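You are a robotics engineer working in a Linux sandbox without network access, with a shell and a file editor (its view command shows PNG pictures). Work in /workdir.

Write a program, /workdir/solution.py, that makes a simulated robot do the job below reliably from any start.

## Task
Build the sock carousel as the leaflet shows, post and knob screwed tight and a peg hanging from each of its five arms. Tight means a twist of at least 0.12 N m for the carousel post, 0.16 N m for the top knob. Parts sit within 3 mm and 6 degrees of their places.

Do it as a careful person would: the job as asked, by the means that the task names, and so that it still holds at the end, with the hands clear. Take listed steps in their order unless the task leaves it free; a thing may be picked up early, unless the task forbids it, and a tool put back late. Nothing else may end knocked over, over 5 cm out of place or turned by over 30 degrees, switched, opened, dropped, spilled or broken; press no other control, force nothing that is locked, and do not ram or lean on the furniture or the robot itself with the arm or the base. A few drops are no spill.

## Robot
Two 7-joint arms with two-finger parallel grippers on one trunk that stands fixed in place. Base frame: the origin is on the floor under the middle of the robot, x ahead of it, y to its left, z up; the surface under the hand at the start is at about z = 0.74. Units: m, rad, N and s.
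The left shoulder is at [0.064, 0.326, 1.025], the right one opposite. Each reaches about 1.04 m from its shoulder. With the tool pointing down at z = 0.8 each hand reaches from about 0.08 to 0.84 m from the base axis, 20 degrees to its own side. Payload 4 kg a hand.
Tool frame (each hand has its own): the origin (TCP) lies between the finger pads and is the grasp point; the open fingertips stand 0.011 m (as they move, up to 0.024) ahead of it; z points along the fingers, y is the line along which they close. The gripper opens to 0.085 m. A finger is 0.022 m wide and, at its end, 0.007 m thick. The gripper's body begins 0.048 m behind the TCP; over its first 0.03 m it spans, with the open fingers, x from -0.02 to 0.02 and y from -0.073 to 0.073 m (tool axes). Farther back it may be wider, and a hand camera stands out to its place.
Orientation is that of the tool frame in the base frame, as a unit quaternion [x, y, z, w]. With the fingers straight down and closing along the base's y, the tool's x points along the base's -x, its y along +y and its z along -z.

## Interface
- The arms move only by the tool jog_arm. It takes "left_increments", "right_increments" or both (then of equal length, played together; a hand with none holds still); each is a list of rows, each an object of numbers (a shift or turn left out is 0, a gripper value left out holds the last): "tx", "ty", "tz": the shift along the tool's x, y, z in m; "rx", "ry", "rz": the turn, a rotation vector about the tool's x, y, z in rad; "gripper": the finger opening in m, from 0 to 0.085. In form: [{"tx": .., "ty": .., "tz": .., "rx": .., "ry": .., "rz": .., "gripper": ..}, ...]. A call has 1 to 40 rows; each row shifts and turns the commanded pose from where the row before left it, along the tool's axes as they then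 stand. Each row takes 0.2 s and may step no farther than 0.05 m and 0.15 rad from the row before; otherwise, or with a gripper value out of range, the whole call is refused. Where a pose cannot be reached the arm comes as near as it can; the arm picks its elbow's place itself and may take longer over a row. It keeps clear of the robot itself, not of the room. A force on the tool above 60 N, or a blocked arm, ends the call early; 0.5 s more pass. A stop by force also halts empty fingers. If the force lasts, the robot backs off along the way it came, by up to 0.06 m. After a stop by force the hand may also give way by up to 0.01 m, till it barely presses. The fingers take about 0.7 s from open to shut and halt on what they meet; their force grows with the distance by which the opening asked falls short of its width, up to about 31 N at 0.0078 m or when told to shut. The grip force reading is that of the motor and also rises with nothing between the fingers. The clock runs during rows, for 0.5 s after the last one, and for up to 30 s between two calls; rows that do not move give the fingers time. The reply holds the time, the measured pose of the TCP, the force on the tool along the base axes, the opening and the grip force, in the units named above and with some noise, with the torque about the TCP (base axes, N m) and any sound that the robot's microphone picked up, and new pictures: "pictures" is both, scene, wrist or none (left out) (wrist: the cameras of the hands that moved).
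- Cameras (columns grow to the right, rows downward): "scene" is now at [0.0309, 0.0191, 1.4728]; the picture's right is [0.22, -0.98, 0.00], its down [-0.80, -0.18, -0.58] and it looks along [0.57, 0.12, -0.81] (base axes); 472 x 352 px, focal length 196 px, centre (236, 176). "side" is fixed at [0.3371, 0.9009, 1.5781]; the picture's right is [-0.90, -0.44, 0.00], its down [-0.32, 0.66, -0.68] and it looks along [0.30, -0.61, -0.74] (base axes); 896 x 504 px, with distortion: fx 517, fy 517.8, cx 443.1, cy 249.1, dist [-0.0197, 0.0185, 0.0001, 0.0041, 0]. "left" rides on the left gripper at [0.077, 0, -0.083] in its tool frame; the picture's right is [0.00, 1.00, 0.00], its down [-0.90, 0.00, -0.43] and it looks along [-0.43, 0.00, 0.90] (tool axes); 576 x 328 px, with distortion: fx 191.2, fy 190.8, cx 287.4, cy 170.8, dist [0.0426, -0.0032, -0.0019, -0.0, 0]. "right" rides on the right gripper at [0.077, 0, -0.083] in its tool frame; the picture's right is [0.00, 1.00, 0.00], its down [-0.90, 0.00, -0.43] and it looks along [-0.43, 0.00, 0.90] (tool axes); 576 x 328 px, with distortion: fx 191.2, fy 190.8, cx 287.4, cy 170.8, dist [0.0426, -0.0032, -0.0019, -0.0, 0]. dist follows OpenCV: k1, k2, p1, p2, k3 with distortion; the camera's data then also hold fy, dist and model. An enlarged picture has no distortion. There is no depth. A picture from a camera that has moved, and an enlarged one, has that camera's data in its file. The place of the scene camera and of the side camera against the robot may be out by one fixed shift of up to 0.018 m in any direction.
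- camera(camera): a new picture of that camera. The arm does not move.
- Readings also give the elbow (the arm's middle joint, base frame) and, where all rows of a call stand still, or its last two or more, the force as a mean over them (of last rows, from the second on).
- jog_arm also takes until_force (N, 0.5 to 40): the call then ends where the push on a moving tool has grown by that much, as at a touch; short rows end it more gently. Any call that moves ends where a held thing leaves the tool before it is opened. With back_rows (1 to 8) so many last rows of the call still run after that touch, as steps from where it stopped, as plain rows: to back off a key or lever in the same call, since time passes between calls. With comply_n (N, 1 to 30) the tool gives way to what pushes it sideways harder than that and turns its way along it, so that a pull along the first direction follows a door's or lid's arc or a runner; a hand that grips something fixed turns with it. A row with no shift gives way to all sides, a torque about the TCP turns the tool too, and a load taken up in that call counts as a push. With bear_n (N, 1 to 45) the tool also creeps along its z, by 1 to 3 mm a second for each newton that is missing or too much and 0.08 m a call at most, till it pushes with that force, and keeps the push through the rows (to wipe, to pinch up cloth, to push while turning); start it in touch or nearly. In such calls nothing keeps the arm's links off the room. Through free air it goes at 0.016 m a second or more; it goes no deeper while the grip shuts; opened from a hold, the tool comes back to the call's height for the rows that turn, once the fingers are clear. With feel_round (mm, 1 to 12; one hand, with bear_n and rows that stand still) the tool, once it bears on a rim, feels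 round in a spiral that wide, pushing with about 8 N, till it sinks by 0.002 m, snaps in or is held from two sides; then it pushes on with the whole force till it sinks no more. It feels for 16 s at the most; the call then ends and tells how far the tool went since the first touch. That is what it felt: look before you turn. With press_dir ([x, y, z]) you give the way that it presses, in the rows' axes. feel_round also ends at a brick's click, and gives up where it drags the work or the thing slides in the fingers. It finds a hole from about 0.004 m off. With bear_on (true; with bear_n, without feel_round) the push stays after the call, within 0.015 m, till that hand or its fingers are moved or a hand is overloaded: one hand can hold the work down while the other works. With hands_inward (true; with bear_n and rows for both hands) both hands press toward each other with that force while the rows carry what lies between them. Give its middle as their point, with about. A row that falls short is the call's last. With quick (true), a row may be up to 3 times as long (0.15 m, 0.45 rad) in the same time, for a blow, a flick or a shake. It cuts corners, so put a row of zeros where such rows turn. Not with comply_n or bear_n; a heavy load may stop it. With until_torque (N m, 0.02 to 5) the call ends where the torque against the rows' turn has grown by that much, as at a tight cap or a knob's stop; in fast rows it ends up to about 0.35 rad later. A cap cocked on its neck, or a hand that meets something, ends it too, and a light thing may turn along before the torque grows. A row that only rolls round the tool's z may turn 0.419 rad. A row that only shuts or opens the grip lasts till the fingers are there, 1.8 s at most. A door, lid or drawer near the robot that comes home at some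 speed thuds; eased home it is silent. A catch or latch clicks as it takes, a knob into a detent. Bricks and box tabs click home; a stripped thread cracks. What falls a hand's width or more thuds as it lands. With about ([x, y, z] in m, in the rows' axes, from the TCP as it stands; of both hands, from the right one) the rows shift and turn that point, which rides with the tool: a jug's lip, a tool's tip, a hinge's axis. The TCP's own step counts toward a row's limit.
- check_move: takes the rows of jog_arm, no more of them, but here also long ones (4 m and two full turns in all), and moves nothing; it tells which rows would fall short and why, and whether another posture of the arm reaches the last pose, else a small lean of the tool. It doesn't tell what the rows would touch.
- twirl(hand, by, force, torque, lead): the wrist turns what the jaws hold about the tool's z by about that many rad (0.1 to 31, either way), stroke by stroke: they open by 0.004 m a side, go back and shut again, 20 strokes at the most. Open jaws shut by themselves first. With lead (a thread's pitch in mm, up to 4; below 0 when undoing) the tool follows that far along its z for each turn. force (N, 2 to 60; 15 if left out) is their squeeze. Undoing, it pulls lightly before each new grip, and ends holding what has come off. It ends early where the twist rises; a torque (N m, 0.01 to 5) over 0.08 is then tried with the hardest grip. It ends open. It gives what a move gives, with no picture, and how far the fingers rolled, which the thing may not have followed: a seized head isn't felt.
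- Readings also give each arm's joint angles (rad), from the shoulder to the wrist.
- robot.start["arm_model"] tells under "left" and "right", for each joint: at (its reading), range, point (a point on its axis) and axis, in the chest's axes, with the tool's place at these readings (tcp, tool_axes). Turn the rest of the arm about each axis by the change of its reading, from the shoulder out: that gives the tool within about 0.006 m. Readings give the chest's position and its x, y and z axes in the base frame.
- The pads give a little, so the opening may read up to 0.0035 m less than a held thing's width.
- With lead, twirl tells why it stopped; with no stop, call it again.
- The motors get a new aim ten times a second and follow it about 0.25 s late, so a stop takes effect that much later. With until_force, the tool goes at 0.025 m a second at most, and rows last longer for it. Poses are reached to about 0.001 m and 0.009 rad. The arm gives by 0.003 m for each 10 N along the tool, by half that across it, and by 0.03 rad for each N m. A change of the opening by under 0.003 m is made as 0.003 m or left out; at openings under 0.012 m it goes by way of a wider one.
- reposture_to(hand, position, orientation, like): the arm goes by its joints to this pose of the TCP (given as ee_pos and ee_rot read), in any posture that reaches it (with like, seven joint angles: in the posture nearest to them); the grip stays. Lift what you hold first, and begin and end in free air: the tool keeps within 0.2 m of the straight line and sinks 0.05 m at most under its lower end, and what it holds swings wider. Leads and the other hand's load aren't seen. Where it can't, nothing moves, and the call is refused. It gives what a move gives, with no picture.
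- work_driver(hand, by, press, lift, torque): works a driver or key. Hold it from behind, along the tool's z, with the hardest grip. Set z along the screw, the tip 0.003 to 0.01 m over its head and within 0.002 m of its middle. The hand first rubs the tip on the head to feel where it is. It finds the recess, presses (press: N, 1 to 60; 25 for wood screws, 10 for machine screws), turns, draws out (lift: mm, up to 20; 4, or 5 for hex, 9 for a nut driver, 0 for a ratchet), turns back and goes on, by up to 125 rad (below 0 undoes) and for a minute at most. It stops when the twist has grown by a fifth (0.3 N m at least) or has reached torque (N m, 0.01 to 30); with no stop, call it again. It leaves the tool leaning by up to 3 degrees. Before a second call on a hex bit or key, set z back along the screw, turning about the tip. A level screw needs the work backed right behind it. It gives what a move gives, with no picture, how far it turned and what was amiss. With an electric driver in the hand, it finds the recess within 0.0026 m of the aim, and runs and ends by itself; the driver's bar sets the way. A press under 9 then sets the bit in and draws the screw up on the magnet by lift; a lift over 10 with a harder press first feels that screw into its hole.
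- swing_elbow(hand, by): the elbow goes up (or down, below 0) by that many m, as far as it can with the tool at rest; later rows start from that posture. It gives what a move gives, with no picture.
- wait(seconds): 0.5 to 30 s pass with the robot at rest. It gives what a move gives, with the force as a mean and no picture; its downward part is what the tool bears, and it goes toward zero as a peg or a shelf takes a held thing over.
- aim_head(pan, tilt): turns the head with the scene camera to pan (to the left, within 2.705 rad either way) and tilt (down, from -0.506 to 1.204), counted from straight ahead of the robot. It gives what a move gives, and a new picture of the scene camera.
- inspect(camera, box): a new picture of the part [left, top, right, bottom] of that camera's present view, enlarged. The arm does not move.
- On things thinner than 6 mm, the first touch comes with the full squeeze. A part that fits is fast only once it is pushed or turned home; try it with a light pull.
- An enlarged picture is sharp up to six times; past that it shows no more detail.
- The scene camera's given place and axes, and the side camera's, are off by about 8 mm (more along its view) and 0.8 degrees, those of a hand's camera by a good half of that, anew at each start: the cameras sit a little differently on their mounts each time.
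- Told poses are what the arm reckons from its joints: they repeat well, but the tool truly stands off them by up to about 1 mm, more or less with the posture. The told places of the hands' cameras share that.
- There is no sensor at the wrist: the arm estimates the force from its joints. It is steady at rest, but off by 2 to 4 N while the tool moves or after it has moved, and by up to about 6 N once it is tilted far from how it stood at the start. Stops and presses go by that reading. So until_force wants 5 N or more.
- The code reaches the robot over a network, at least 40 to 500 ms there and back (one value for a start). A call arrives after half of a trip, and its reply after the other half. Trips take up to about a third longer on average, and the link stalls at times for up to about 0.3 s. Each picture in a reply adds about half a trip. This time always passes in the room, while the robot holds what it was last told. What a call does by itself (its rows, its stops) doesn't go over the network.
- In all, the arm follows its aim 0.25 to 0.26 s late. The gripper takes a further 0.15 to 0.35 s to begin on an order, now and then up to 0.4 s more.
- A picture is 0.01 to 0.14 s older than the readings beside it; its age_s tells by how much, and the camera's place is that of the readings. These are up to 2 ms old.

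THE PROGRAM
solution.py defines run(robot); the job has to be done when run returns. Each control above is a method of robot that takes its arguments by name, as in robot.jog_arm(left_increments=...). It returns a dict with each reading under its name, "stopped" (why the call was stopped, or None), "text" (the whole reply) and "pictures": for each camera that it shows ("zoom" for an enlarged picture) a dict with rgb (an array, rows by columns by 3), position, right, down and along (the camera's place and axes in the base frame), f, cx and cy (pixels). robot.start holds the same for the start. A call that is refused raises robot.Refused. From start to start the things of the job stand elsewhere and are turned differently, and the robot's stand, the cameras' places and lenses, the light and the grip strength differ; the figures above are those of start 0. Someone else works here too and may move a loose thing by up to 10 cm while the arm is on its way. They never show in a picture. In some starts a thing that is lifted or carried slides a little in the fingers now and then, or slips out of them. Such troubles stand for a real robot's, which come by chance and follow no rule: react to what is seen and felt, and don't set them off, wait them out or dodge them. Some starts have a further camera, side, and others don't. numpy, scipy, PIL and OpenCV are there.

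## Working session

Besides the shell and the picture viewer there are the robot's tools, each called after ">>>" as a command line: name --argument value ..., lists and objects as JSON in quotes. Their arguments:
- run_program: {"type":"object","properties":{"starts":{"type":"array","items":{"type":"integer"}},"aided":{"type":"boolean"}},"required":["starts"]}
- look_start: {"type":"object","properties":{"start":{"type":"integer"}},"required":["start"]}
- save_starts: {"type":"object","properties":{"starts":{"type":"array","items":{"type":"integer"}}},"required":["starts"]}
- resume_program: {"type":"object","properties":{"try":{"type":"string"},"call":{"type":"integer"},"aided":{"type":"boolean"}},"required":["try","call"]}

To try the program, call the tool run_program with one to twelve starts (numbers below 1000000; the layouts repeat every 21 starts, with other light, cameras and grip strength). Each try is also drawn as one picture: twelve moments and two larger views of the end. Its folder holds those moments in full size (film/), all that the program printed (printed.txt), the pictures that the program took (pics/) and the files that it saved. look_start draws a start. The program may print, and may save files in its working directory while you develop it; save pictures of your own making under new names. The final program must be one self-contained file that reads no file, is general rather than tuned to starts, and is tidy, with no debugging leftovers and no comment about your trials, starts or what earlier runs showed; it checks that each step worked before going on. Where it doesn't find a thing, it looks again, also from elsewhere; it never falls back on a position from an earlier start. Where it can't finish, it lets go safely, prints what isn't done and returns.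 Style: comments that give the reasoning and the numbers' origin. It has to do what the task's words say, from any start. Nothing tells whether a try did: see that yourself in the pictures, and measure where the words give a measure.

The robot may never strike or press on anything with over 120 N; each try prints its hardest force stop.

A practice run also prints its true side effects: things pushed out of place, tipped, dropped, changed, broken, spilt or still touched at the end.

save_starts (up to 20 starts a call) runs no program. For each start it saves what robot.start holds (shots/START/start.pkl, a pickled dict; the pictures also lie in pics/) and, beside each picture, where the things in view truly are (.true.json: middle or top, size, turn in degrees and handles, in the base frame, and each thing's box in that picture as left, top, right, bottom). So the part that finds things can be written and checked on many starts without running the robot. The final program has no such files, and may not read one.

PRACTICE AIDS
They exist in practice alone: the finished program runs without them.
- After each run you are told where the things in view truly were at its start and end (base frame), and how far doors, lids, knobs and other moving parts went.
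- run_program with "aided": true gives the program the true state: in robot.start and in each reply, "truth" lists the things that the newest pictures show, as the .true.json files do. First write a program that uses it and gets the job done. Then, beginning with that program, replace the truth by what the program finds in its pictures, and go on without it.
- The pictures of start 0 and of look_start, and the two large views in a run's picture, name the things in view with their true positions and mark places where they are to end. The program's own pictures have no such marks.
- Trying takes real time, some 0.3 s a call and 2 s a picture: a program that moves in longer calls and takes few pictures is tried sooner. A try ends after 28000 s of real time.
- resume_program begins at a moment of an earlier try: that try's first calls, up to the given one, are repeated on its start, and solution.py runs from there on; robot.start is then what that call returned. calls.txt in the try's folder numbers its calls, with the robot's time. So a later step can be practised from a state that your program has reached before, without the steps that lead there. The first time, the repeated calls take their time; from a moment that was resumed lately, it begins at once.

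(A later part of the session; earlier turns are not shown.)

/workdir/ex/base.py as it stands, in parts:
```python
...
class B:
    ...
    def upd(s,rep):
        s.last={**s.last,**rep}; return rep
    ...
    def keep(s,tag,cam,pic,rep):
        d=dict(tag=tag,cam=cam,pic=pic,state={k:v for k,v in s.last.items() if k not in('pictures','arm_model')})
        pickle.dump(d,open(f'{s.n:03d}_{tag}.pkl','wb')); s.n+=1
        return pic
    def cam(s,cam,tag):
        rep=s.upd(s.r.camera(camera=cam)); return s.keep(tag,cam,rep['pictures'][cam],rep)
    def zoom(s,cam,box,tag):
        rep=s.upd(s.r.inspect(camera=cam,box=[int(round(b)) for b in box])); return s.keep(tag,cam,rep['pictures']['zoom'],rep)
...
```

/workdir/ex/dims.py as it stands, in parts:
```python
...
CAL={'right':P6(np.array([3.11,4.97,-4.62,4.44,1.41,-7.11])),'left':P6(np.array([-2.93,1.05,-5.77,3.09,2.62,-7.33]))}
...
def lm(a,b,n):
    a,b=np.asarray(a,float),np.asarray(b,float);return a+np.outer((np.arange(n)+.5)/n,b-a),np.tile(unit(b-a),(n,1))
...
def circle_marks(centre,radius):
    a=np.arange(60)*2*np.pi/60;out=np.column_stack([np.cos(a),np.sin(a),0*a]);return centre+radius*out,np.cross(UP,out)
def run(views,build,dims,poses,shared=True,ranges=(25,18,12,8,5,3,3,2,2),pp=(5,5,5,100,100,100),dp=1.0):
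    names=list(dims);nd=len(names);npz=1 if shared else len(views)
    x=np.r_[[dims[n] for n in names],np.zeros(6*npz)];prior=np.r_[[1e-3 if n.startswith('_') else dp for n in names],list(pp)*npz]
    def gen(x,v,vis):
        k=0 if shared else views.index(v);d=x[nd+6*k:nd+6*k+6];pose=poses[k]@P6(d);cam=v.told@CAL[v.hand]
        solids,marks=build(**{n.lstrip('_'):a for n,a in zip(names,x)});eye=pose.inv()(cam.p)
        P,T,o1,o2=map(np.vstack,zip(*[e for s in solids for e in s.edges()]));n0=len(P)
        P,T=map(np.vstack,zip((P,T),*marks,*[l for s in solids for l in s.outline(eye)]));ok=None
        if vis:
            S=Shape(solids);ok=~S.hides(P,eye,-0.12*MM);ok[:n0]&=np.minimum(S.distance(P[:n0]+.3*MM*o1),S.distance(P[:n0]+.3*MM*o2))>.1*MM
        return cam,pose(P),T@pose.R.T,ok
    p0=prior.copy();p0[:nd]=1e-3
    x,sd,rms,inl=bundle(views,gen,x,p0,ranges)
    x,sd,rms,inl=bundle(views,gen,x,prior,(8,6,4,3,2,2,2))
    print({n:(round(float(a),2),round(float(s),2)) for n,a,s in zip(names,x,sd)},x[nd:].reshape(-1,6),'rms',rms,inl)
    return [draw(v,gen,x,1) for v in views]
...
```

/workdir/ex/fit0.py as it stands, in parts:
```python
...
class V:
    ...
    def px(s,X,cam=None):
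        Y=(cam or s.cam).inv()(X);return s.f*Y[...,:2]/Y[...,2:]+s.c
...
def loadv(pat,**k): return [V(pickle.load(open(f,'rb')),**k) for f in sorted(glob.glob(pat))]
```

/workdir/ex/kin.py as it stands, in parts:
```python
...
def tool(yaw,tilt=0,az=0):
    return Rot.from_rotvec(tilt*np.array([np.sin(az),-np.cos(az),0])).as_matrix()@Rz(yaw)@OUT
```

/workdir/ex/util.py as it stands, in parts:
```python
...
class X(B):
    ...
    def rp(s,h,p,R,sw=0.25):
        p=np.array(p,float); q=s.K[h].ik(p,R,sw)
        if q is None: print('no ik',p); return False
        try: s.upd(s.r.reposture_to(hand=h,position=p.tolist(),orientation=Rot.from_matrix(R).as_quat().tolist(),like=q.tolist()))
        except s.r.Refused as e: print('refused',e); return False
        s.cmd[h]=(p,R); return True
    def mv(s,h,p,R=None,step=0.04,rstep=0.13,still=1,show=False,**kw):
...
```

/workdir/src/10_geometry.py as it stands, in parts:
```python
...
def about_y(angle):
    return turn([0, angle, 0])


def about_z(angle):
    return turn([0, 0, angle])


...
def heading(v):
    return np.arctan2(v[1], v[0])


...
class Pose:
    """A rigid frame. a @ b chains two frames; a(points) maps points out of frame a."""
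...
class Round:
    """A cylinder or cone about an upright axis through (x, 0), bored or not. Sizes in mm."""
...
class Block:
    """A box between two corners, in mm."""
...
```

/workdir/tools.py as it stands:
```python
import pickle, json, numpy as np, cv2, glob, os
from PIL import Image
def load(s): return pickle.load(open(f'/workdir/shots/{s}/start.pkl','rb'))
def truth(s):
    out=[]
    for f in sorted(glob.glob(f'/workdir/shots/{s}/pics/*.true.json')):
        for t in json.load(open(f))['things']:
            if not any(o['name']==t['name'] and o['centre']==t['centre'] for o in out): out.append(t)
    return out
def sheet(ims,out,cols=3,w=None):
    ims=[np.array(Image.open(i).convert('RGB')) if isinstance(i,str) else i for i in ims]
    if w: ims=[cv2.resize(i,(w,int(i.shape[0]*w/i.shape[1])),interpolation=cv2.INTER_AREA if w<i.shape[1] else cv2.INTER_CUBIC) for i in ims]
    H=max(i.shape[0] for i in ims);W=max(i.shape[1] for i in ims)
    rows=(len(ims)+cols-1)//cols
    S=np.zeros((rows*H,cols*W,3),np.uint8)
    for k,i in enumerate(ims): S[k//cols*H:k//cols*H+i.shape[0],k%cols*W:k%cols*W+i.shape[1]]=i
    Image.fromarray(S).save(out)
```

```bash
cd /workdir; ls runs/005_start2 runs/006_start2 runs/003_start0 | tr '\n' ' '; cat runs/006_start2/printed.txt | head -60; cat ex/e4.py; python -c "
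from tools import *
for t in truth(2): print(t)
"
```

```text
runs/003_start0: 000_hub.pkl 001_hub_z.pkl 002_arm.pkl 003_arm_z.pkl 004_foot.pkl 005_foot_z.pkl 006_stud.pkl 007_stud_z.pkl 008_leaf.pkl 009_leaf_z.pkl 010_disc.pkl 011_disc_z.pkl 012_peg.pkl 013_peg_z.pkl 014_post.pkl 015_post_z.pkl calls.txt film film.png pics printed.txt solution.py  runs/005_start2: 000_stud_left.pkl 001_stud_left.pkl 002_stud_left.pkl 003_stud_left.pkl 004_stud_left.pkl 005_stud_left.pkl 006_stud_left.pkl 007_stud_left.pkl 008_stud_left.pkl 009_stud_left.pkl 010_stud_left.pkl 011_stud_left.pkl 012_armrest.pkl 013_armrest.pkl 014_arm.pkl 015_arm.pkl 016_knob.pkl 017_knob.pkl 018_stud_right.pkl 019_stud_right.pkl 020_stud_right.pkl 021_stud_right.pkl 022_stud_right.pkl 023_stud_right.pkl 024_stud_right.pkl 025_stud_right.pkl 026_stud_right.pkl 027_stud_right.pkl 028_stud_right.pkl 029_stud_right.pkl 030_hub.pkl 031_hub.pkl 032_post.pkl 033_post.pkl 034_peg.pkl 035_peg.pkl 036_disc.pkl 037_disc.pkl calls.txt film film.png pics printed.txt solution.py  runs/006_start2: 000_grip0.pkl 001_own85.pkl 002_own30.pkl 003_own12.pkl 004_grip85.pkl 005_grip30.pkl 006_grip12.pkl 007_x.pkl 008_held.pkl 009_arm_side.pkl 010_arm_end1.pkl 011_arm_end2.pkl 012_arm_under.pkl 013_held.pkl 014_knob_side.pkl 015_knob_under.pkl 016_held.pkl 017_hub_side.pkl 018_hub_under.pkl 019_held.pkl 020_post_side.pkl 021_post_end1.pkl 022_post_end2.pkl 023_post_under.pkl calls.txt film film.png pics printed.txt solution.py x [[-0.1  0.4  0.4  1.6  1.4  2.3  1.4  1.4  1.4  0.7  0.9 -0.5 -0.5 -0.5]
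 [-0.3  0.  -0.1  0.2 -0.1 -0.7  0.1  0.   0.  -0.  -0.3 -0.5 -0.4 -0.4]
 [-0.5 -0.6 -1.  -0.7 -1.1 -1.  -0.9 -1.  -1.  -0.9 -0.6 -0.9 -0.8 -0.9]]
y [[ 0.1  0.1  0.1 -0.4 -0.4 -0.4 -0.4 -0.3 -0.3  0.1  0.   0.  -0.6 -0.6]
 [ 0.4  0.3  0.3  1.9  1.8  1.7  1.8  1.7  1.7  0.3  0.4  0.4 -0.6 -0.5]
 [-1.  -0.9 -1.  -0.7 -0.7 -0.7 -0.7 -0.7 -0.7 -0.7 -0.7 -0.7 -0.8 -0.7]]
z [[-0.6 -0.4 -0.4 -0.4 -0.4 -0.4 -0.4 -0.4 -0.4 -0.5 -0.4 -0.3 -0.3 -0.5]
 [-0.5 -0.5 -0.5 -0.5 -0.3 -0.3 -0.3 -0.3 -0.3 -0.4 -0.3 -0.4 -0.4 -0.5]
 [-0.8  0.3  0.2  0.2  1.3  1.2  1.2  1.2  0.1  0.3 -0.7 -0.6 -0.6 -1.7]]
rp [0, 0, 0] [-0.1  0.3  0.1] 1.0999999999999943 [0.969, -0.247, -0.002, 0.0]
rp [0.0005, 0, 0] [0.4 0.6 0.3] 1.0999999999999943 [0.969, -0.247, -0.002, 0.0]
rp [0.0005, 0.0005, 0] [0.4 0.  0.2] 1.1000000000000085 [0.969, -0.247, -0.002, 0.0]
rp [0, -0.0005, 0] [ 0.  -0.2  0. ] 1.0999999999999943 [0.969, -0.247, -0.002, 0.0]
rp [0, 0, -0.01] [ 0.   0.6 -0. ] 1.2000000000000028 [0.969, -0.247, -0.002, 0.0]
mv left [0.5  0.1  0.97] err mm [ 0.3 -0.1  0.3] deg 0.17 None F [-0.6, -1.9, 1.2] T [0.34, -0.01, 0.01] w 0.0852 t 78.3
mv left [0.5  0.1  0.93] err mm [-0.3  0.1 -0.1] deg 0.23 None F [-1.3, 0.1, 1.2] T [-0.06, -0.25, 0.3] w 0.0852 t 80.2
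mv left [0.5  0.1  0.97] err mm [ 0.  -0.3  0.5] deg 0.17 None F [-1.2, -1.2, 0.0] T [0.22, -0.12, 0.09] w 0.0852 t 81.5
mv left [0.5  0.1  0.93] err mm [-0.3  0.  -0.5] deg 0.23 None F [-0.1, 0.9, 0.2] T [-0.02, -0.14, 0.16] w 0.0852 t 83.4
mv left [0.5  0.1  0.97] err mm [0.1 0.1 0.6] deg 0.17 None F [0.3, -0.1, 0.8] T [-0.03, 0.03, 0.12] w 0.0852 t 84.7
mv left [0.5  0.1  0.93] err mm [-0.1 -0.1 -0.2] deg 0.23 None F [-0.3, -2.6, 1.0] T [0.45, -0.05, 0.08] w 0.0852 t 86.6
grip left 0.085 0.0852 0.0 None
grip left 0.03 0.03 0.1 None
grip left 0.012 0.012 0.0 None
grip left 0.085 0.0852 0.2 None
grip left 0.03 0.0295 0.1 None
grip left 0.012 0.0115 0.1 None
grip left 0.035 0.0348 0.0 None
mv left [0.411  0.161  0.7701] err mm [ 0.2  0.3 -0.2] deg 0.20 None F [-1.8, -1.2, 1.5] T [0.12, -0.25, 0.17] w 0.0348 t 137.2
grip left 0 0.012 36.3 None
mv left [0.411  0.161  0.9201] err mm [-0.3 -0.6  0.5] deg 0.16 None F [-1.9, 0.3, -0.1] T [-0.13, -0.31, 0.22] w 0.012 t 140.8
mv left [0.411  0.161  0.7711] err mm [-0.1  0.4  0. ] deg 0.16 None F [-0.6, -1.1, 0.6] T [0.2, -0.06, 0.15] w 0.012 t 197.2
grip left 0.035 0.0348 0.1 None
grip left 0.055 0.0547 0.1 None
mv left [0.712  0.233  0.7731] err mm [-0.3  0.1  0.2] deg 0.34 None F [-3.0, 1.2, 0.8] T [-0.16, -0.42, 0.16] w 0.0547 t 211.4
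grip left 0 0.0319 36.2 None
mv left [0.712  0.233  0.9231] err mm [-0.2 -0.2  0.8] deg 0.32 None F [-1.1, 0.9, -1.1] T [-0.23, -0.1, 0.1] w 0.0319 t 214.9
mv left [0.712  0.233  0.7741] err mm [-0.2  0.6  0.2] deg 0.28 None F [-1.0, -0.9, 0.1] T [0.23, -0.07, 0.17] w 0.0319 t 253.7
grip left 0.055 0.0552 0.1 None
grip left 0.08 0.0799 0.0 None
mv left [ 0.546  -0.124   0.7672] err mm [ 0.1  0.4 -0.2] deg 0.21 None F [-1.9, 0.2, -0.4] T [0.03, -0.33, 0.13] w 0.0799 t 266.2
grip left 0 0.0581 35.8 None
mv left [ 0.546  -0.124   0.9172] err mm [-0.6  0.3  0.7] deg 0.17 None F [-1.3, -1.4, -0.7] T [0.22, -0.16, 0.16] w 0.0581 t 270.5
mv left [ 0.546  -0.124   0.7682] err mm [ 0.4  0.1 -0.3] deg 0.13 None F [-2.4, -0.5, -1.0] T [-0.01, -0.37, 0.22] w 0.0581 t 311.0
grip left 0.08 0.0809 0.1 None
grip left 0.045 0.0449 0.1 None
mv left [0.64   0.022  0.7689] err mm [ 4.4 -3.  17.4] deg 1.03 None F [-1.2, -0.5, 19.8] T [-0.01, -0.19, 0.01] w 0.0451 t 323.9
grip left 0 0.0149 29.4 None
mv left [0.64   0.022  0.9189] err mm [  0.7   0.3 -82.4] deg 0.12 stopped in row 2 (left hand): the held thing left the tool; the commanded pose is now the measured one F [-1.8, 0.9, 0.9] T [-0.29, -0.21, 0.08] w 0.0 t 328.6
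mv left [0.64   0.022  0.7699] err mm [10.8 -2.5 21.7] deg 1.76 None F [4.2, -2.8, 23.8] T [0.15, -0.49, 0.05] w 0.0 t 383.3
grip left 0.045 0.0456 0.0 None
def tip(w):
    s=0.6575-(0.085-w)/2/0.05715; return 0.011+0.93*0.05715*(np.sqrt(1-s*s)-0.7534)
def run(robot):
    b=X(robot)
    b.rp('left',[0.45,0.35,1.08],tool(0),0.4); b.rp('right',[0.45,-0.35,1.08],tool(0),0.4)
    h='left'
    b.rp(h,[0.5,0.1,0.95],tool(-0.5))
    p0=b.pose(h)[0]
    for ax in 'xyz':
        out=[]
        for d in [0.0004]*6+[-0.0004]*8:
            b.upd(robot.jog_arm(left_increments=[{'t'+ax:d}])); out.append(tool(-0.5).T@(b.pose(h)[0]-p0)*1e3)
        b.upd(robot.jog_arm(left_increments=[{'t'+ax:0.0008}]))
        print(ax,np.round(np.array(out).T,1))
    for d in ([0,0,0],[.0005,0,0],[.0005,.0005,0],[0,-.0005,0],[0,0,-0.01]):
        t=b.last['time_s']; b.rp(h,np.array([0.5,0.1,0.95])+d,tool(-0.5)); print('rp',d,(b.pose(h)[0]-[0.5,0.1,0.95]-d)*1e3,b.last['time_s']-t,b.last['left_ee_rot'])
    for i in range(3):
        b.mv(h,[0.5,0.1,0.97],show=True); b.mv(h,[0.5,0.1,0.93],step=0.01,show=True)
    # gripper from the side
    show=np.array([0.5,0.08,1.08]); Rr=Rz(1.57)@Ry(-1.57)@OUT
    def view(P,size,tag,dist=0.2,ang=0.1,R=Rr): b.look('right',P,R,dist,ang,size,tag,rp=True)
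    b.rp(h,show,tool(0))
    view(show+[0,0,0.07],0.12,'grip0',0.27)
    for w in (0.085,0.03,0.012):
        b.grip(h,w); b.cam(h,'own%d'%(w*1e3))
    b.rp(h,show,tool(1.57)); 
    for w in (0.085,0.03,0.012):
        b.grip(h,w); b.zoom_at('right',show+[0,0,0.03],0.07,'grip%d'%(w*1e3))
    view(show,0.02,'x',0.3)
    def pick(P,yaw,w,ztip,opening,tilt=0,az=0):
        R=tool(yaw,tilt,az); P=np.array([P[0],P[1],ztip])-R[:,2]*tip(w)
        b.grip(h,opening); b.rp(h,P+[0,0,0.15],R); b.rp(h,P+[0,0,0.04],R); b.mv(h,P,step=0.02,show=True); b.grip(h,0); b.mv(h,P+[0,0,0.15],show=True); b.cam(h,'held')
        return P,R
    def back(P,R,opening):
        b.rp(h,P+[0,0,0.15],R); b.mv(h,P+[0,0,0.001],step=0.02,show=True); b.grip(h,opening); b.mv(h,P+[0,0,0.15])
    for nm,P,yaw,w,zt,op,size in [('arm',[0.411,0.161],np.radians(36),0.012,0.746,0.035,0.042),('knob',[0.712,0.233],0,0.032,0.750,0.055,0.02),('hub',[0.546,-0.124],-0.9,0.058,0.748,0.08,0.035),('post',[0.64,0.022],np.radians(-17),0.02,0.745,0.045,0.06)]:
        b.rp('right',[0.45,-0.4,1.12],tool(0),0.4)
        P,R=pick(P,yaw,w,zt,op)
        b.rp(h,show,tool(0)); C=show-[0,0,0.02]
        view(C,size,nm+'_side',0.2)
        if nm in('arm','post'):
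            b.rp(h,show,tool(1.57)); b.zoom_at('right',C+[0,-0.03,0],0.03,nm+'_end1')
            b.rp(h,show,tool(-1.57)); b.zoom_at('right',C+[0,-0.03,0],0.03,nm+'_end2')
        b.rp(h,show,tool(0,1.3,-1.57)); b.zoom_at('right',show+[0,-0.02,0],size,nm+'_under')
        b.rp(h,show,tool(0)); b.rp('right',[0.45,-0.4,1.12],tool(0),0.4)
        back(P,R,op)
{'name': 'iron foot', 'centre': [0.511, 0.019, 0.761], 'size': [0.16, 0.16, 0.042], 'yaw': 92.0, 'tilt': 0, 'foot_top_z': [0.74, 0.782], 'box': [191, 121, 261, 186]}
{'name': 'carousel hub', 'centre': [0.546, -0.124, 0.752], 'size': [0.057, 0.058, 0.025], 'yaw': 118.0, 'tilt': 0, 'foot_top_z': [0.74, 0.765], 'box': [149, 157, 182, 184]}
{'name': 'carousel arm', 'centre': [0.588, 0.189, 0.747], 'size': [0.118, 0.026, 0.03], 'yaw': 33.0, 'tilt': 10, 'foot_top_z': [0.722, 0.772], 'box': [284, 165, 313, 204]}
{'name': 'hanging peg', 'centre': [0.665, -0.07, 0.749], 'size': [0.026, 0.026, 0.069], 'yaw': 133.0, 'tilt': 80, 'foot_top_z': [0.73, 0.768], 'box': [188, 201, 204, 213]}
{'name': 'carousel arm', 'centre': [0.736, 0.106, 0.747], 'size': [0.118, 0.026, 0.03], 'yaw': -89.0, 'tilt': 10, 'foot_top_z': [0.722, 0.772], 'box': [246, 226, 289, 239]}
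{'name': 'hanging peg', 'centre': [0.774, -0.189, 0.749], 'size': [0.026, 0.026, 0.069], 'yaw': 117.0, 'tilt': 80, 'foot_top_z': [0.73, 0.768], 'box': [156, 231, 173, 252]}
{'name': 'carousel arm', 'centre': [0.411, 0.161, 0.747], 'size': [0.118, 0.026, 0.03], 'yaw': -144.0, 'tilt': 10, 'foot_top_z': [0.722, 0.772], 'box': [267, 85, 305, 138]}
{'name': 'hanging peg', 'centre': [0.807, -0.029, 0.749], 'size': [0.026, 0.026, 0.069], 'yaw': -154.0, 'tilt': 80, 'foot_top_z': [0.73, 0.768], 'box': [215, 243, 235, 254]}
{'name': 'carousel arm', 'centre': [0.628, 0.353, 0.759], 'size': [0.118, 0.026, 0.03], 'yaw': 102.0, 'tilt': 0, 'foot_top_z': [0.744, 0.774], 'box': [339, 195, 391, 211]}
{'name': 'hanging peg', 'centre': [0.485, -0.338, 0.749], 'size': [0.026, 0.026, 0.069], 'yaw': -110.0, 'tilt': 80, 'foot_top_z': [0.73, 0.768], 'box': [41, 127, 65, 158]}
{'name': 'carousel arm', 'centre': [0.668, 0.361, 0.759], 'size': [0.118, 0.026, 0.03], 'yaw': 102.0, 'tilt': 0, 'foot_top_z': [0.744, 0.774], 'box': [340, 208, 391, 224]}
{'name': 'hanging peg', 'centre': [0.382, -0.261, 0.749], 'size': [0.026, 0.026, 0.069], 'yaw': -167.0, 'tilt': 80, 'foot_top_z': [0.73, 0.768], 'box': [54, 81, 92, 100]}
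{'name': 'locking disc', 'centre': [0.34, -0.056, 0.745], 'size': [0.054, 0.051, 0.01], 'yaw': -7.0, 'tilt': 0, 'foot_top_z': [0.74, 0.75], 'box': [158, 55, 190, 88]}
{'name': 'carousel post', 'centre': [0.64, 0.022, 0.755], 'size': [0.03, 0.03, 0.184], 'yaw': -107.0, 'tilt': 89, 'foot_top_z': [0.739, 0.771], 'box': [194, 189, 268, 214]}
{'name': 'top knob', 'centre': [0.712, 0.233, 0.752], 'size': [0.032, 0.032, 0.024], 'yaw': -179.0, 'tilt': 0, 'foot_top_z': [0.74, 0.764], 'box': [307, 219, 320, 232]}
{'name': 'peg rack', 'centre': [0.6, -0.255, 0.771], 'size': [0.07, 0.224, 0.062], 'yaw': -90.0, 'tilt': 0, 'foot_top_z': [0.74, 0.802], 'box': [60, 144, 149, 241]}
```

View /workdir/start0/pics/000_side.png

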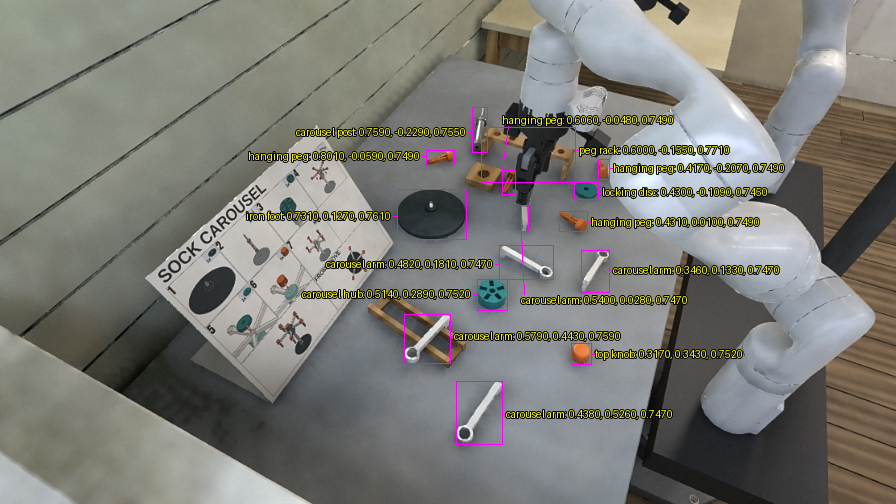

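```bash
cd /workdir; python -c "
from tools import *
fs=['runs/005_start2/032_post.pkl','runs/005_start2/033_post.pkl','runs/003_start0/015_post_z.pkl','runs/005_start2/034_peg.pkl','runs/005_start2/035_peg.pkl','runs/003_start0/013_peg_z.pkl','runs/006_start2/009_arm_side.pkl','runs/006_start2/010_arm_end1.pkl','runs/006_start2/012_arm_under.pkl','runs/005_start2/014_arm.pkl','runs/006_start2/014_knob_side.pkl','runs/006_start2/015_knob_under.pkl']
sheet([pickle.load(open(f,'rb'))['pic']['rgb'] for f in fs],'v/a.png',cols=3)
"
```

```text
(no output)
```

View /workdir/v/a.png

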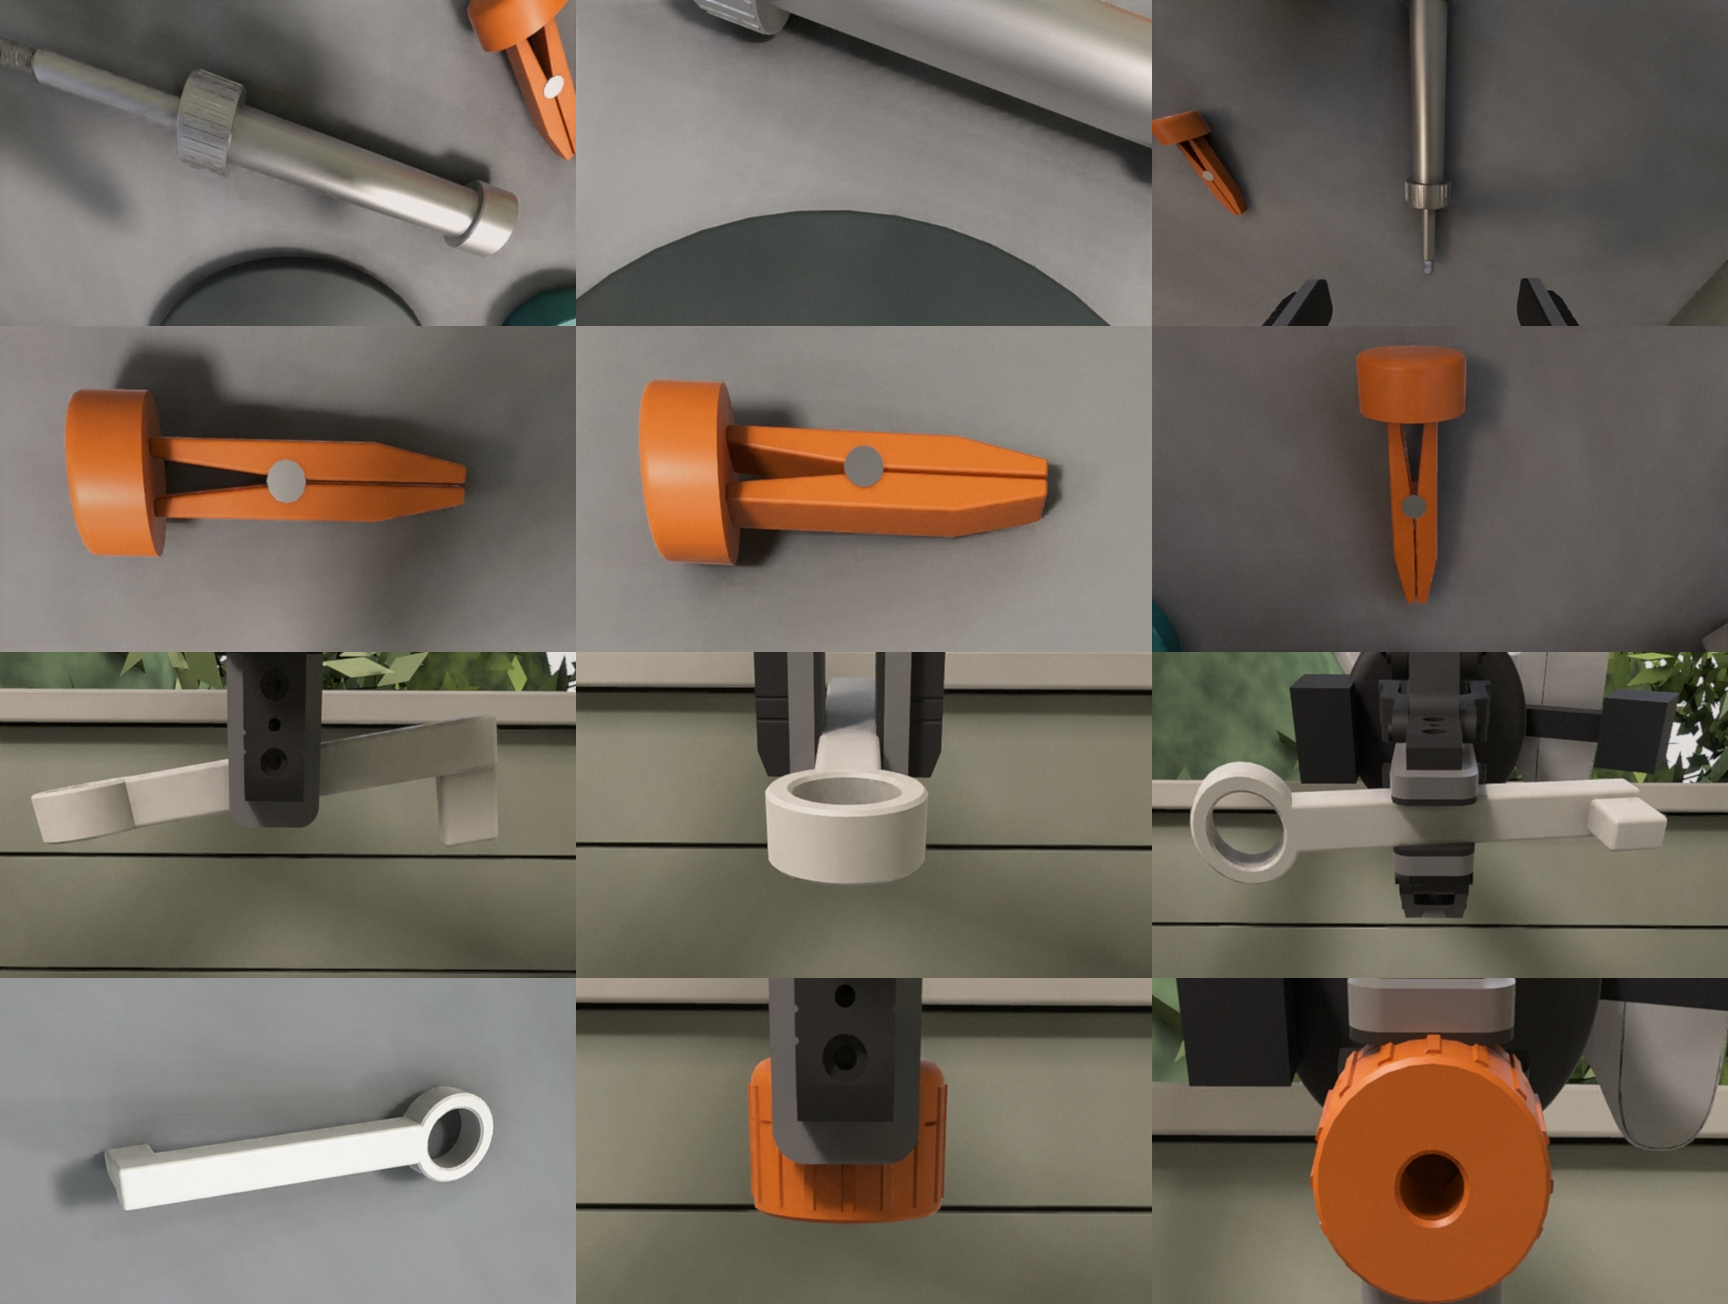

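```bash
cd /workdir; cat > ex/dims2.py <<'E'
src=open('ex/dims.py').read().split("ims=[]")[0]
exec(src)
ims=[]
D='runs/005_start2/'
def post(rf,hf,rs,c0,c1,rc,rp,t0,rt,L): return [Round(0,hf,rf),Round(hf,c0,rs),Round(c0,c1,rc),Round(c1,t0,rp),Round(t0,L,rt)],[]
for sg in (1,):
    a=np.radians(73); Rp=about_z(a)@about_y(np.radians(89))
    c=np.array([.6402,.0222,.755])
    vs=loadv(D+'*_post.pkl')
    v=vs[0];cam=v.told@CAL['right']
    def bp(u,w,z=.755):
        d=cam.R@np.r_[(np.array([u,w])-v.c)/v.f,1];return cam.p+d*(z-cam.p[2])/d[2]
    for u in [(35,65),(185,118),(235,130),(470,212),(508,224)]: print(u,bp(*u)*1e3,(bp(*u)-c)@Rp[:,2]*1e3+92)
    ims+=run(vs[:1],post,dict(rf=13,hf=12,rs=10,c0=112,c1=128,rc=15,rp=4.5,t0=172,rt=4,_L=184),[Pose(c-0.092*Rp[:,2],Rp)],dp=3,pp=(1,1,.3,10,10,1),ranges=(8,5,3))
def peg(r,h,c,L,w,t,lt,wt):
    m=[lm(np.array([s*w/2,q*t/2,lt-L])*MM,np.array([s*wt/2,q*t/2,-L])*MM,10) for s in(1,-1) for q in (1,-1)]+[lm(np.array([-wt/2,q*t/2,-L])*MM,np.array([wt/2,q*t/2,-L])*MM,10) for q in (1,-1)]
    return [Round(-h,-c,r),Round(-c,0,r,r-c),Block((-w/2,w/2),(-t/2,t/2),(lt-L,-h))],m
vs=loadv(D+'*_peg.pkl');v=vs[0];cam=v.told@CAL['right']
H=bp(70,146,.753);T=bp(465,156,.745);print(H,T,np.degrees(heading(H-T)))
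Rp=about_z(heading(H-T))@about_y(np.radians(80))@about_z(np.pi/2)
ims+=run(vs,peg,dict(r=13,h=14,c=1.,L=69,w=13,t=9,lt=15,wt=6),[Pose(np.array([.4857,-.3374,.749])+0.0345*Rp[:,2],Rp)],dp=2)
def arm(L,w,h,ro,ri,c,tl,tw,th):
    return [Block((0,L-2*ro+2),(-w/2,w/2),(0,h)),Round(0,h-c,ro,x=L-ro),Round(h-c,h,ro,ro-c,x=L-ro),Block((0,tl),(-tw/2,tw/2),(-th,0))],[circle_marks(np.array([L-ro,0,h])*MM,(ri+c)*MM),circle_marks(np.array([L-ro,0,h-c])*MM,ri*MM)]
vs=loadv(D+'*_arm.pkl')
Rp=about_z(np.radians(-144))@about_y(np.radians(10))
dims=dict(L=118,w=12,h=12,ro=13,ri=9,c=.8,tl=14,tw=7.5,th=18)
v=vs[0];cam=v.told@CAL['left'];print(bp(455,155,.752),bp(125,200,.77))
c=np.array([.411,.161,.747])
ims+=run(vs,arm,dims,[Pose(c-Rp@np.array([59,0,-3])*MM,Rp)],dp=1)
sheet(ims,'v/a.png',cols=3)
E
rm -f v/a.png; python ex/dims2.py
```

```text
(35, 65) [662.43  98.43 755.  ] 171.3835787124093
(185, 118) [649.38  54.81 755.  ] 125.86859127745309
(235, 130) [646.3   38.29 755.  ] 109.17233790301768
(470, 212) [619.6  -53.28 755.  ] 13.808213168695744
(508, 224) [614.97 -70.84 755.  ] -4.332932767878077
{'rf': (13.94, 0.08), 'hf': (9.68, 0.37), 'rs': (10.05, 0.09), 'c0': (111.39, 0.37), 'c1': (127.5, 0.45), 'rc': (15.24, 0.13), 'rp': (4.62, 0.1), 't0': (172.46, 0.85), 'rt': (3.73, 0.11), '_L': (184.0, 0.0)} [[ 0.74 -0.32  0.1  -3.5   4.88  0.  ]] rms 0.19969429328612848 0.38508708814054576
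[ 0.45 -0.33  0.75] [ 0.52 -0.35  0.74] 160.48874679781844<string>:44: RuntimeWarning: divide by zero encountered in divide
<string>:44: RuntimeWarning: invalid value encountered in divide
Traceback (most recent call last):
  File "/workdir/ex/dims2.py", line 21, in <module>
    ims+=run(vs,peg,dict(r=13,h=14,c=1.,L=69,w=13,t=9,lt=15,wt=6),[Pose(np.array([.4857,-.3374,.749])+0.0345*Rp[:,2],Rp)],dp=2)
         ~~~^^^^^^^^^^^^^^^^^^^^^^^^^^^^^^^^^^^^^^^^^^^^^^^^^^^^^^^^^^^^^^^^^^^^^^^^^^^^^^^^^^^^^^^^^^^^^^^^^^^^^^^^^^^^^^^^^^^
  File "<string>", line 24, in run
  File "<string>", line 31, in bundle
  File "<string>", line 21, in gen
  File "<string>", line 182, in __init__
  File "<string>", line 136, in skin
ValueError: cannot convert float NaN to integer
```

View /workdir/v/a.png

```text
The path /workdir/v/a.png does not exist. Please provide a valid path.
```

```bash
cd /workdir; sed -i 's/p0=prior.copy()/prior=prior.astype(float);p0=prior.copy()/' ex/dims.py; python ex/dims2.py
```

```text
(35, 65) [662.43  98.43 755.  ] 171.3835787124093
(185, 118) [649.38  54.81 755.  ] 125.86859127745309
(235, 130) [646.3   38.29 755.  ] 109.17233790301768
(470, 212) [619.6  -53.28 755.  ] 13.808213168695744
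(508, 224) [614.97 -70.84 755.  ] -4.332932767878077
{'rf': (13.94, 0.08), 'hf': (9.68, 0.37), 'rs': (10.05, 0.09), 'c0': (111.39, 0.37), 'c1': (127.5, 0.45), 'rc': (15.24, 0.13), 'rp': (4.62, 0.1), 't0': (172.46, 0.85), 'rt': (3.73, 0.11), '_L': (184.0, 0.0)} [[ 0.74 -0.32  0.1  -3.5   4.88  0.  ]] rms 0.19969429328612848 0.38508708814054576
[ 0.45 -0.33  0.75] [ 0.52 -0.35  0.74] 160.48874679781844
{'r': (12.54, 0.04), 'h': (12.52, 0.07), 'c': (0.07, 0.07), 'L': (68.4, 0.09), 'w': (12.25, 0.06), 't': (8.09, 0.16), 'lt': (15.45, 0.15), 'wt': (6.14, 0.11)} [[ 0.16 -0.78 -0.32 17.97 -7.08  0.57]] rms 0.2681492507092407 0.3444580301386997
[0.37 0.13 0.75] [0.45 0.19 0.77]
{'L': (118.72, 0.07), 'w': (11.76, 0.09), 'h': (10.67, 0.12), 'ro': (13.46, 0.03), 'ri': (8.94, 0.04), 'c': (0.01, 0.04), 'tl': (13.74, 0.16), 'tw': (6.87, 0.31), 'th': (18.54, 0.34)} [[  1.71  -0.62  -0.03  -2.84 -12.82   1.58]] rms 0.22071838244812242 0.4189210461172757
```

View /workdir/v/a.png

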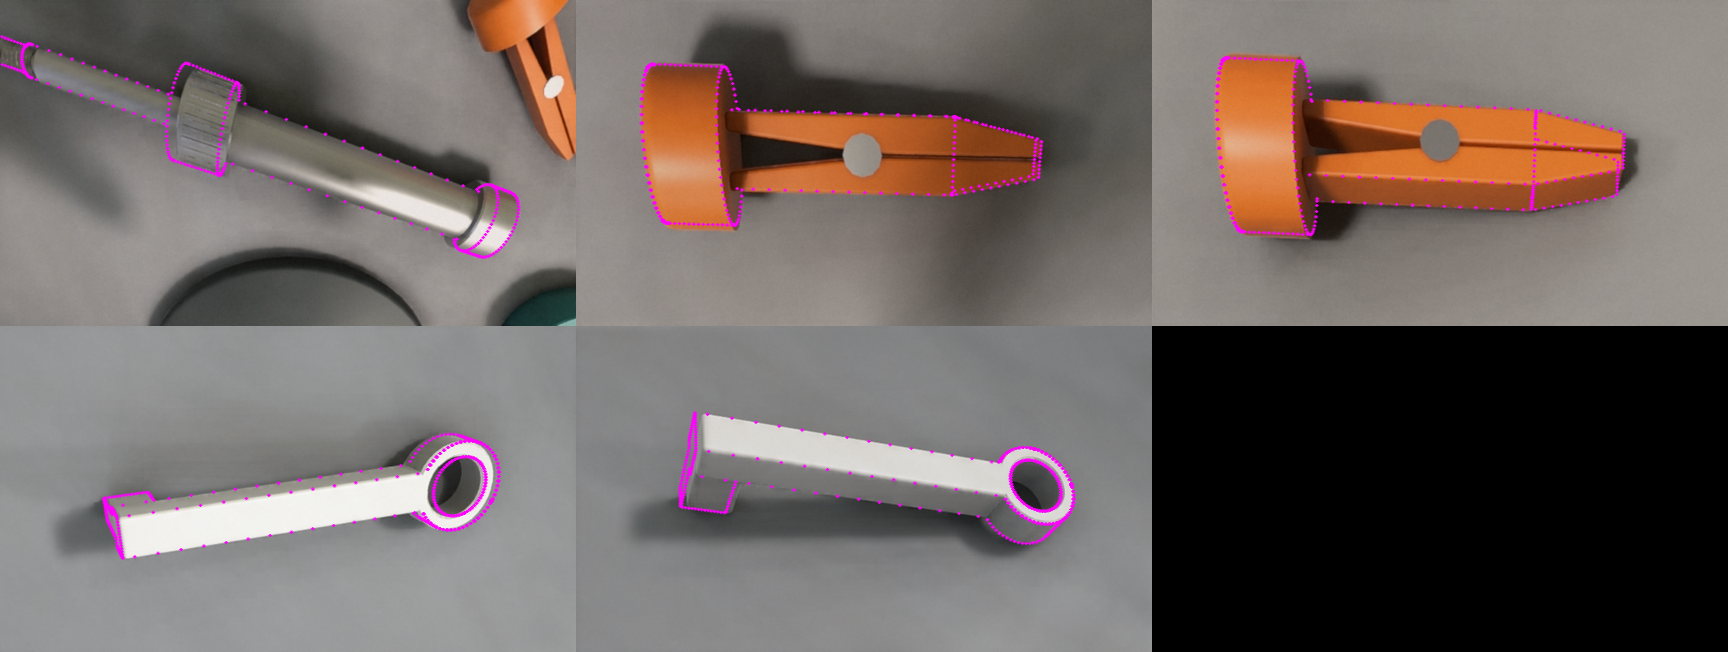

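```bash
cd /workdir; cat > ex/g1.py <<'E'
src=open('ex/dims.py').read().split("ims=[]")[0]
exec(src)
D='runs/006_start2/'
ims=[]
for f,ax in(('000_grip0',0),('004_grip85',1),('005_grip30',1),('006_grip12',1)):
    v=loadv(D+f+'.pkl')[0];cam=v.told@CAL['right'];st=v.state
    T=Pose(st['left_ee_pos'],Rotation.from_quat(st['left_ee_rot']).as_matrix())
    print(f,T.inv()(cam.p),v.told.R.T@v.ee.R)
    a,z=np.meshgrid(np.arange(-130,130,.5),np.arange(-230,40,.5));P=np.zeros(a.shape+(3,));P[...,ax]=a;P[...,2]=z
    im=cv2.remap(np.clip((v.rgb/255.)**.6*255,0,255).astype(np.uint8),v.px(T(P*MM),cam).astype(np.float32),None,1)
    for k in range(-120,130,20): cv2.line(im,(2*(k+130),0),(2*(k+130),540),(255,255,0) if k else (255,0,0),1);cv2.putText(im,str(k),(2*(k+130),12),0,.35,(255,255,255))
    for k in range(-220,40,20): cv2.line(im,(0,2*(k+230)),(520,2*(k+230)),(255,255,0) if k else (255,0,0),1);cv2.putText(im,str(k),(2,2*(k+230)),0,.35,(255,255,255))
    ims.append(im)
for f in('001_own85','002_own30'):
    ims.append(cv2.resize(pickle.load(open(D+f+'.pkl','rb'))['pic']['rgb'],(520,296)))
sheet(ims,'v/a.png',cols=3)
E
rm v/a.png; python ex/g1.py; python -c "
from tools import *
for s in range(21):
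    t=truth(s);f=[o for o in t if o['name']=='iron foot'][0]['centre'];r=[o for o in t if o['name']=='peg rack']
    print(s,f,[round(float(np.hypot(f[0]-.06,f[1]-y)),3) for y in(.33,-.33)],r[0]['centre'] if r else None,r[0]['yaw'] if r else None, s+21<40 and [o for o in truth(s+21) if o['name']=='iron foot'][0]['centre'])
"
```

```text
000_grip0 [ 0.    0.27 -0.1 ] [[-0.    1.   -0.  ]
 [-0.9  -0.   -0.43]
 [-0.43  0.    0.9 ]]
004_grip85 [-0.27  0.   -0.09] [[-0.    1.   -0.  ]
 [-0.9  -0.   -0.43]
 [-0.43  0.    0.9 ]]
005_grip30 [-0.27  0.   -0.09] [[-0.    1.    0.  ]
 [-0.9   0.   -0.43]
 [-0.43 -0.    0.9 ]]
006_grip12 [-0.27  0.   -0.09] [[-0.    1.   -0.  ]
 [-0.9  -0.   -0.43]
 [-0.43  0.    0.9 ]]
0 [0.731, 0.127, 0.761] [0.701, 0.812] [0.6, -0.155, 0.771] -90.0 [0.731, 0.127, 0.761]
1 [0.608, 0.046, 0.761] [0.617, 0.665] [0.65, -0.205, 0.771] -90.0 [0.608, 0.046, 0.761]
2 [0.511, 0.019, 0.761] [0.548, 0.57] [0.6, -0.255, 0.771] -90.0 [0.511, 0.019, 0.761]
3 [0.509, 0.063, 0.761] [0.522, 0.597] [0.6, -0.205, 0.771] -90.0 [0.509, 0.063, 0.761]
4 [0.66, 0.11, 0.761] [0.639, 0.744] None None [0.66, 0.11, 0.761]
5 [0.62, 0.006, 0.761] [0.647, 0.653] [0.65, -0.255, 0.771] -90.0 [0.62, 0.006, 0.761]
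6 [0.553, 0.145, 0.761] [0.527, 0.685] [0.6, -0.105, 0.771] -90.0 [0.553, 0.145, 0.761]
7 [0.653, -0.043, 0.761] [0.701, 0.659] [0.7, -0.305, 0.771] -90.0 [0.653, -0.043, 0.761]
8 [0.668, 0.104, 0.761] [0.649, 0.747] [0.7, -0.155, 0.771] -90.0 [0.668, 0.104, 0.761]
9 [0.586, 0.165, 0.761] [0.551, 0.722] None None [0.586, 0.165, 0.761]
10 [0.66, 0.01, 0.761] [0.68, 0.69] None None [0.66, 0.01, 0.761]
11 [0.558, 0.146, 0.761] [0.531, 0.689] [0.6, -0.105, 0.771] -90.0 [0.558, 0.146, 0.761]
12 [0.562, 0.068, 0.761] [0.566, 0.641] [0.6, -0.205, 0.771] -90.0 [0.562, 0.068, 0.761]
13 [0.56, 0.01, 0.761] [0.594, 0.605] [0.6, -0.255, 0.771] -90.0 [0.56, 0.01, 0.761]
14 [0.56, -0.026, 0.761] [0.614, 0.585] [0.6, -0.305, 0.771] -90.0 [0.56, -0.026, 0.761]
15 [0.507, -0.122, 0.761] [0.636, 0.493] None None [0.507, -0.122, 0.761]
16 [0.6, 0.061, 0.761] [0.603, 0.667] [0.65, -0.205, 0.771] -90.0 [0.6, 0.061, 0.761]
17 [0.598, 0.026, 0.761] [0.618, 0.645] [0.65, -0.255, 0.771] -90.0 [0.598, 0.026, 0.761]
18 [0.555, -0.086, 0.761] [0.647, 0.552] [0.6, -0.355, 0.771] -90.0 [0.555, -0.086, 0.761]
19 [0.61, 0.11, 0.761] [0.592, 0.704] [0.65, -0.155, 0.771] -90.0 False
20 [0.533, -0.045, 0.761] [0.604, 0.552] None None False
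```

View /workdir/v/a.png

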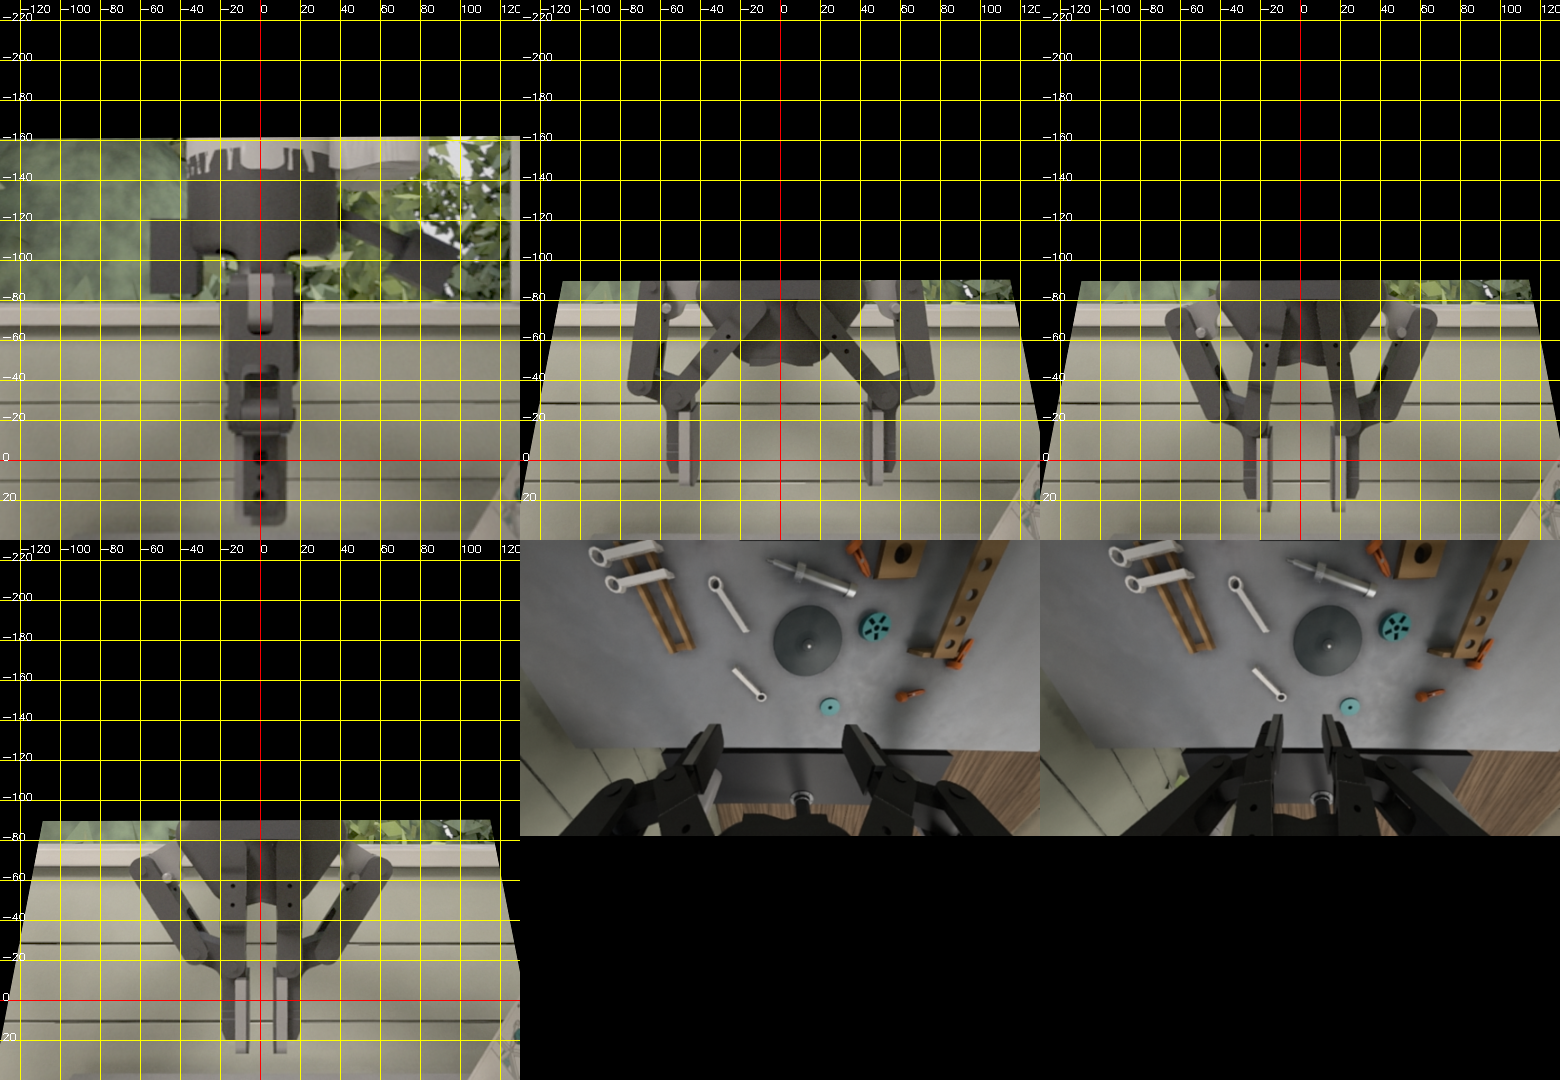

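```bash
cd /workdir; cat > ex/e5.py <<'E'
def run(robot):
    b=X(robot)
    for h,s in(('left',1),('right',-1)):
        t=b.last['time_s'];q0=np.array(b.last[h+'_joint angles'])
        b.rp(h,[0.47,0.27*s,1.12],tool(0),0.35)
        print(h,'dq',np.array(b.last[h+'_joint angles'])-q0,b.last['time_s']-t)
    for h,s in(('left',1),('right',-1)):
        b.zoom(h,[112,0,464,200],'near_'+h)
        b.mv(h,[0.62,0.27*s,1.14],tool(0,0.5),still=2)
        b.zoom(h,[112,0,464,200],'far_'+h)
    for h,s in(('left',1),('right',-1)):
        t=b.last['time_s'];q0=np.array(b.last[h+'_joint angles'])
        b.rp(h,[0.42,0.45*s,1.14],tool(0),0.3)
        print(h,'dq',np.array(b.last[h+'_joint angles'])-q0,b.last['time_s']-t)
    rep=b.upd(robot.aim_head(pan=0.05,tilt=0.9));b.keep('head','scene',rep['pictures']['scene'],rep)
    b.zoom('scene',[90,60,266,280],'headl');b.zoom('scene',[206,60,382,280],'headr')
E
cat ex/base.py ex/kin.py ex/util.py ex/e5.py > solution.py
```

```text
(no output)
```

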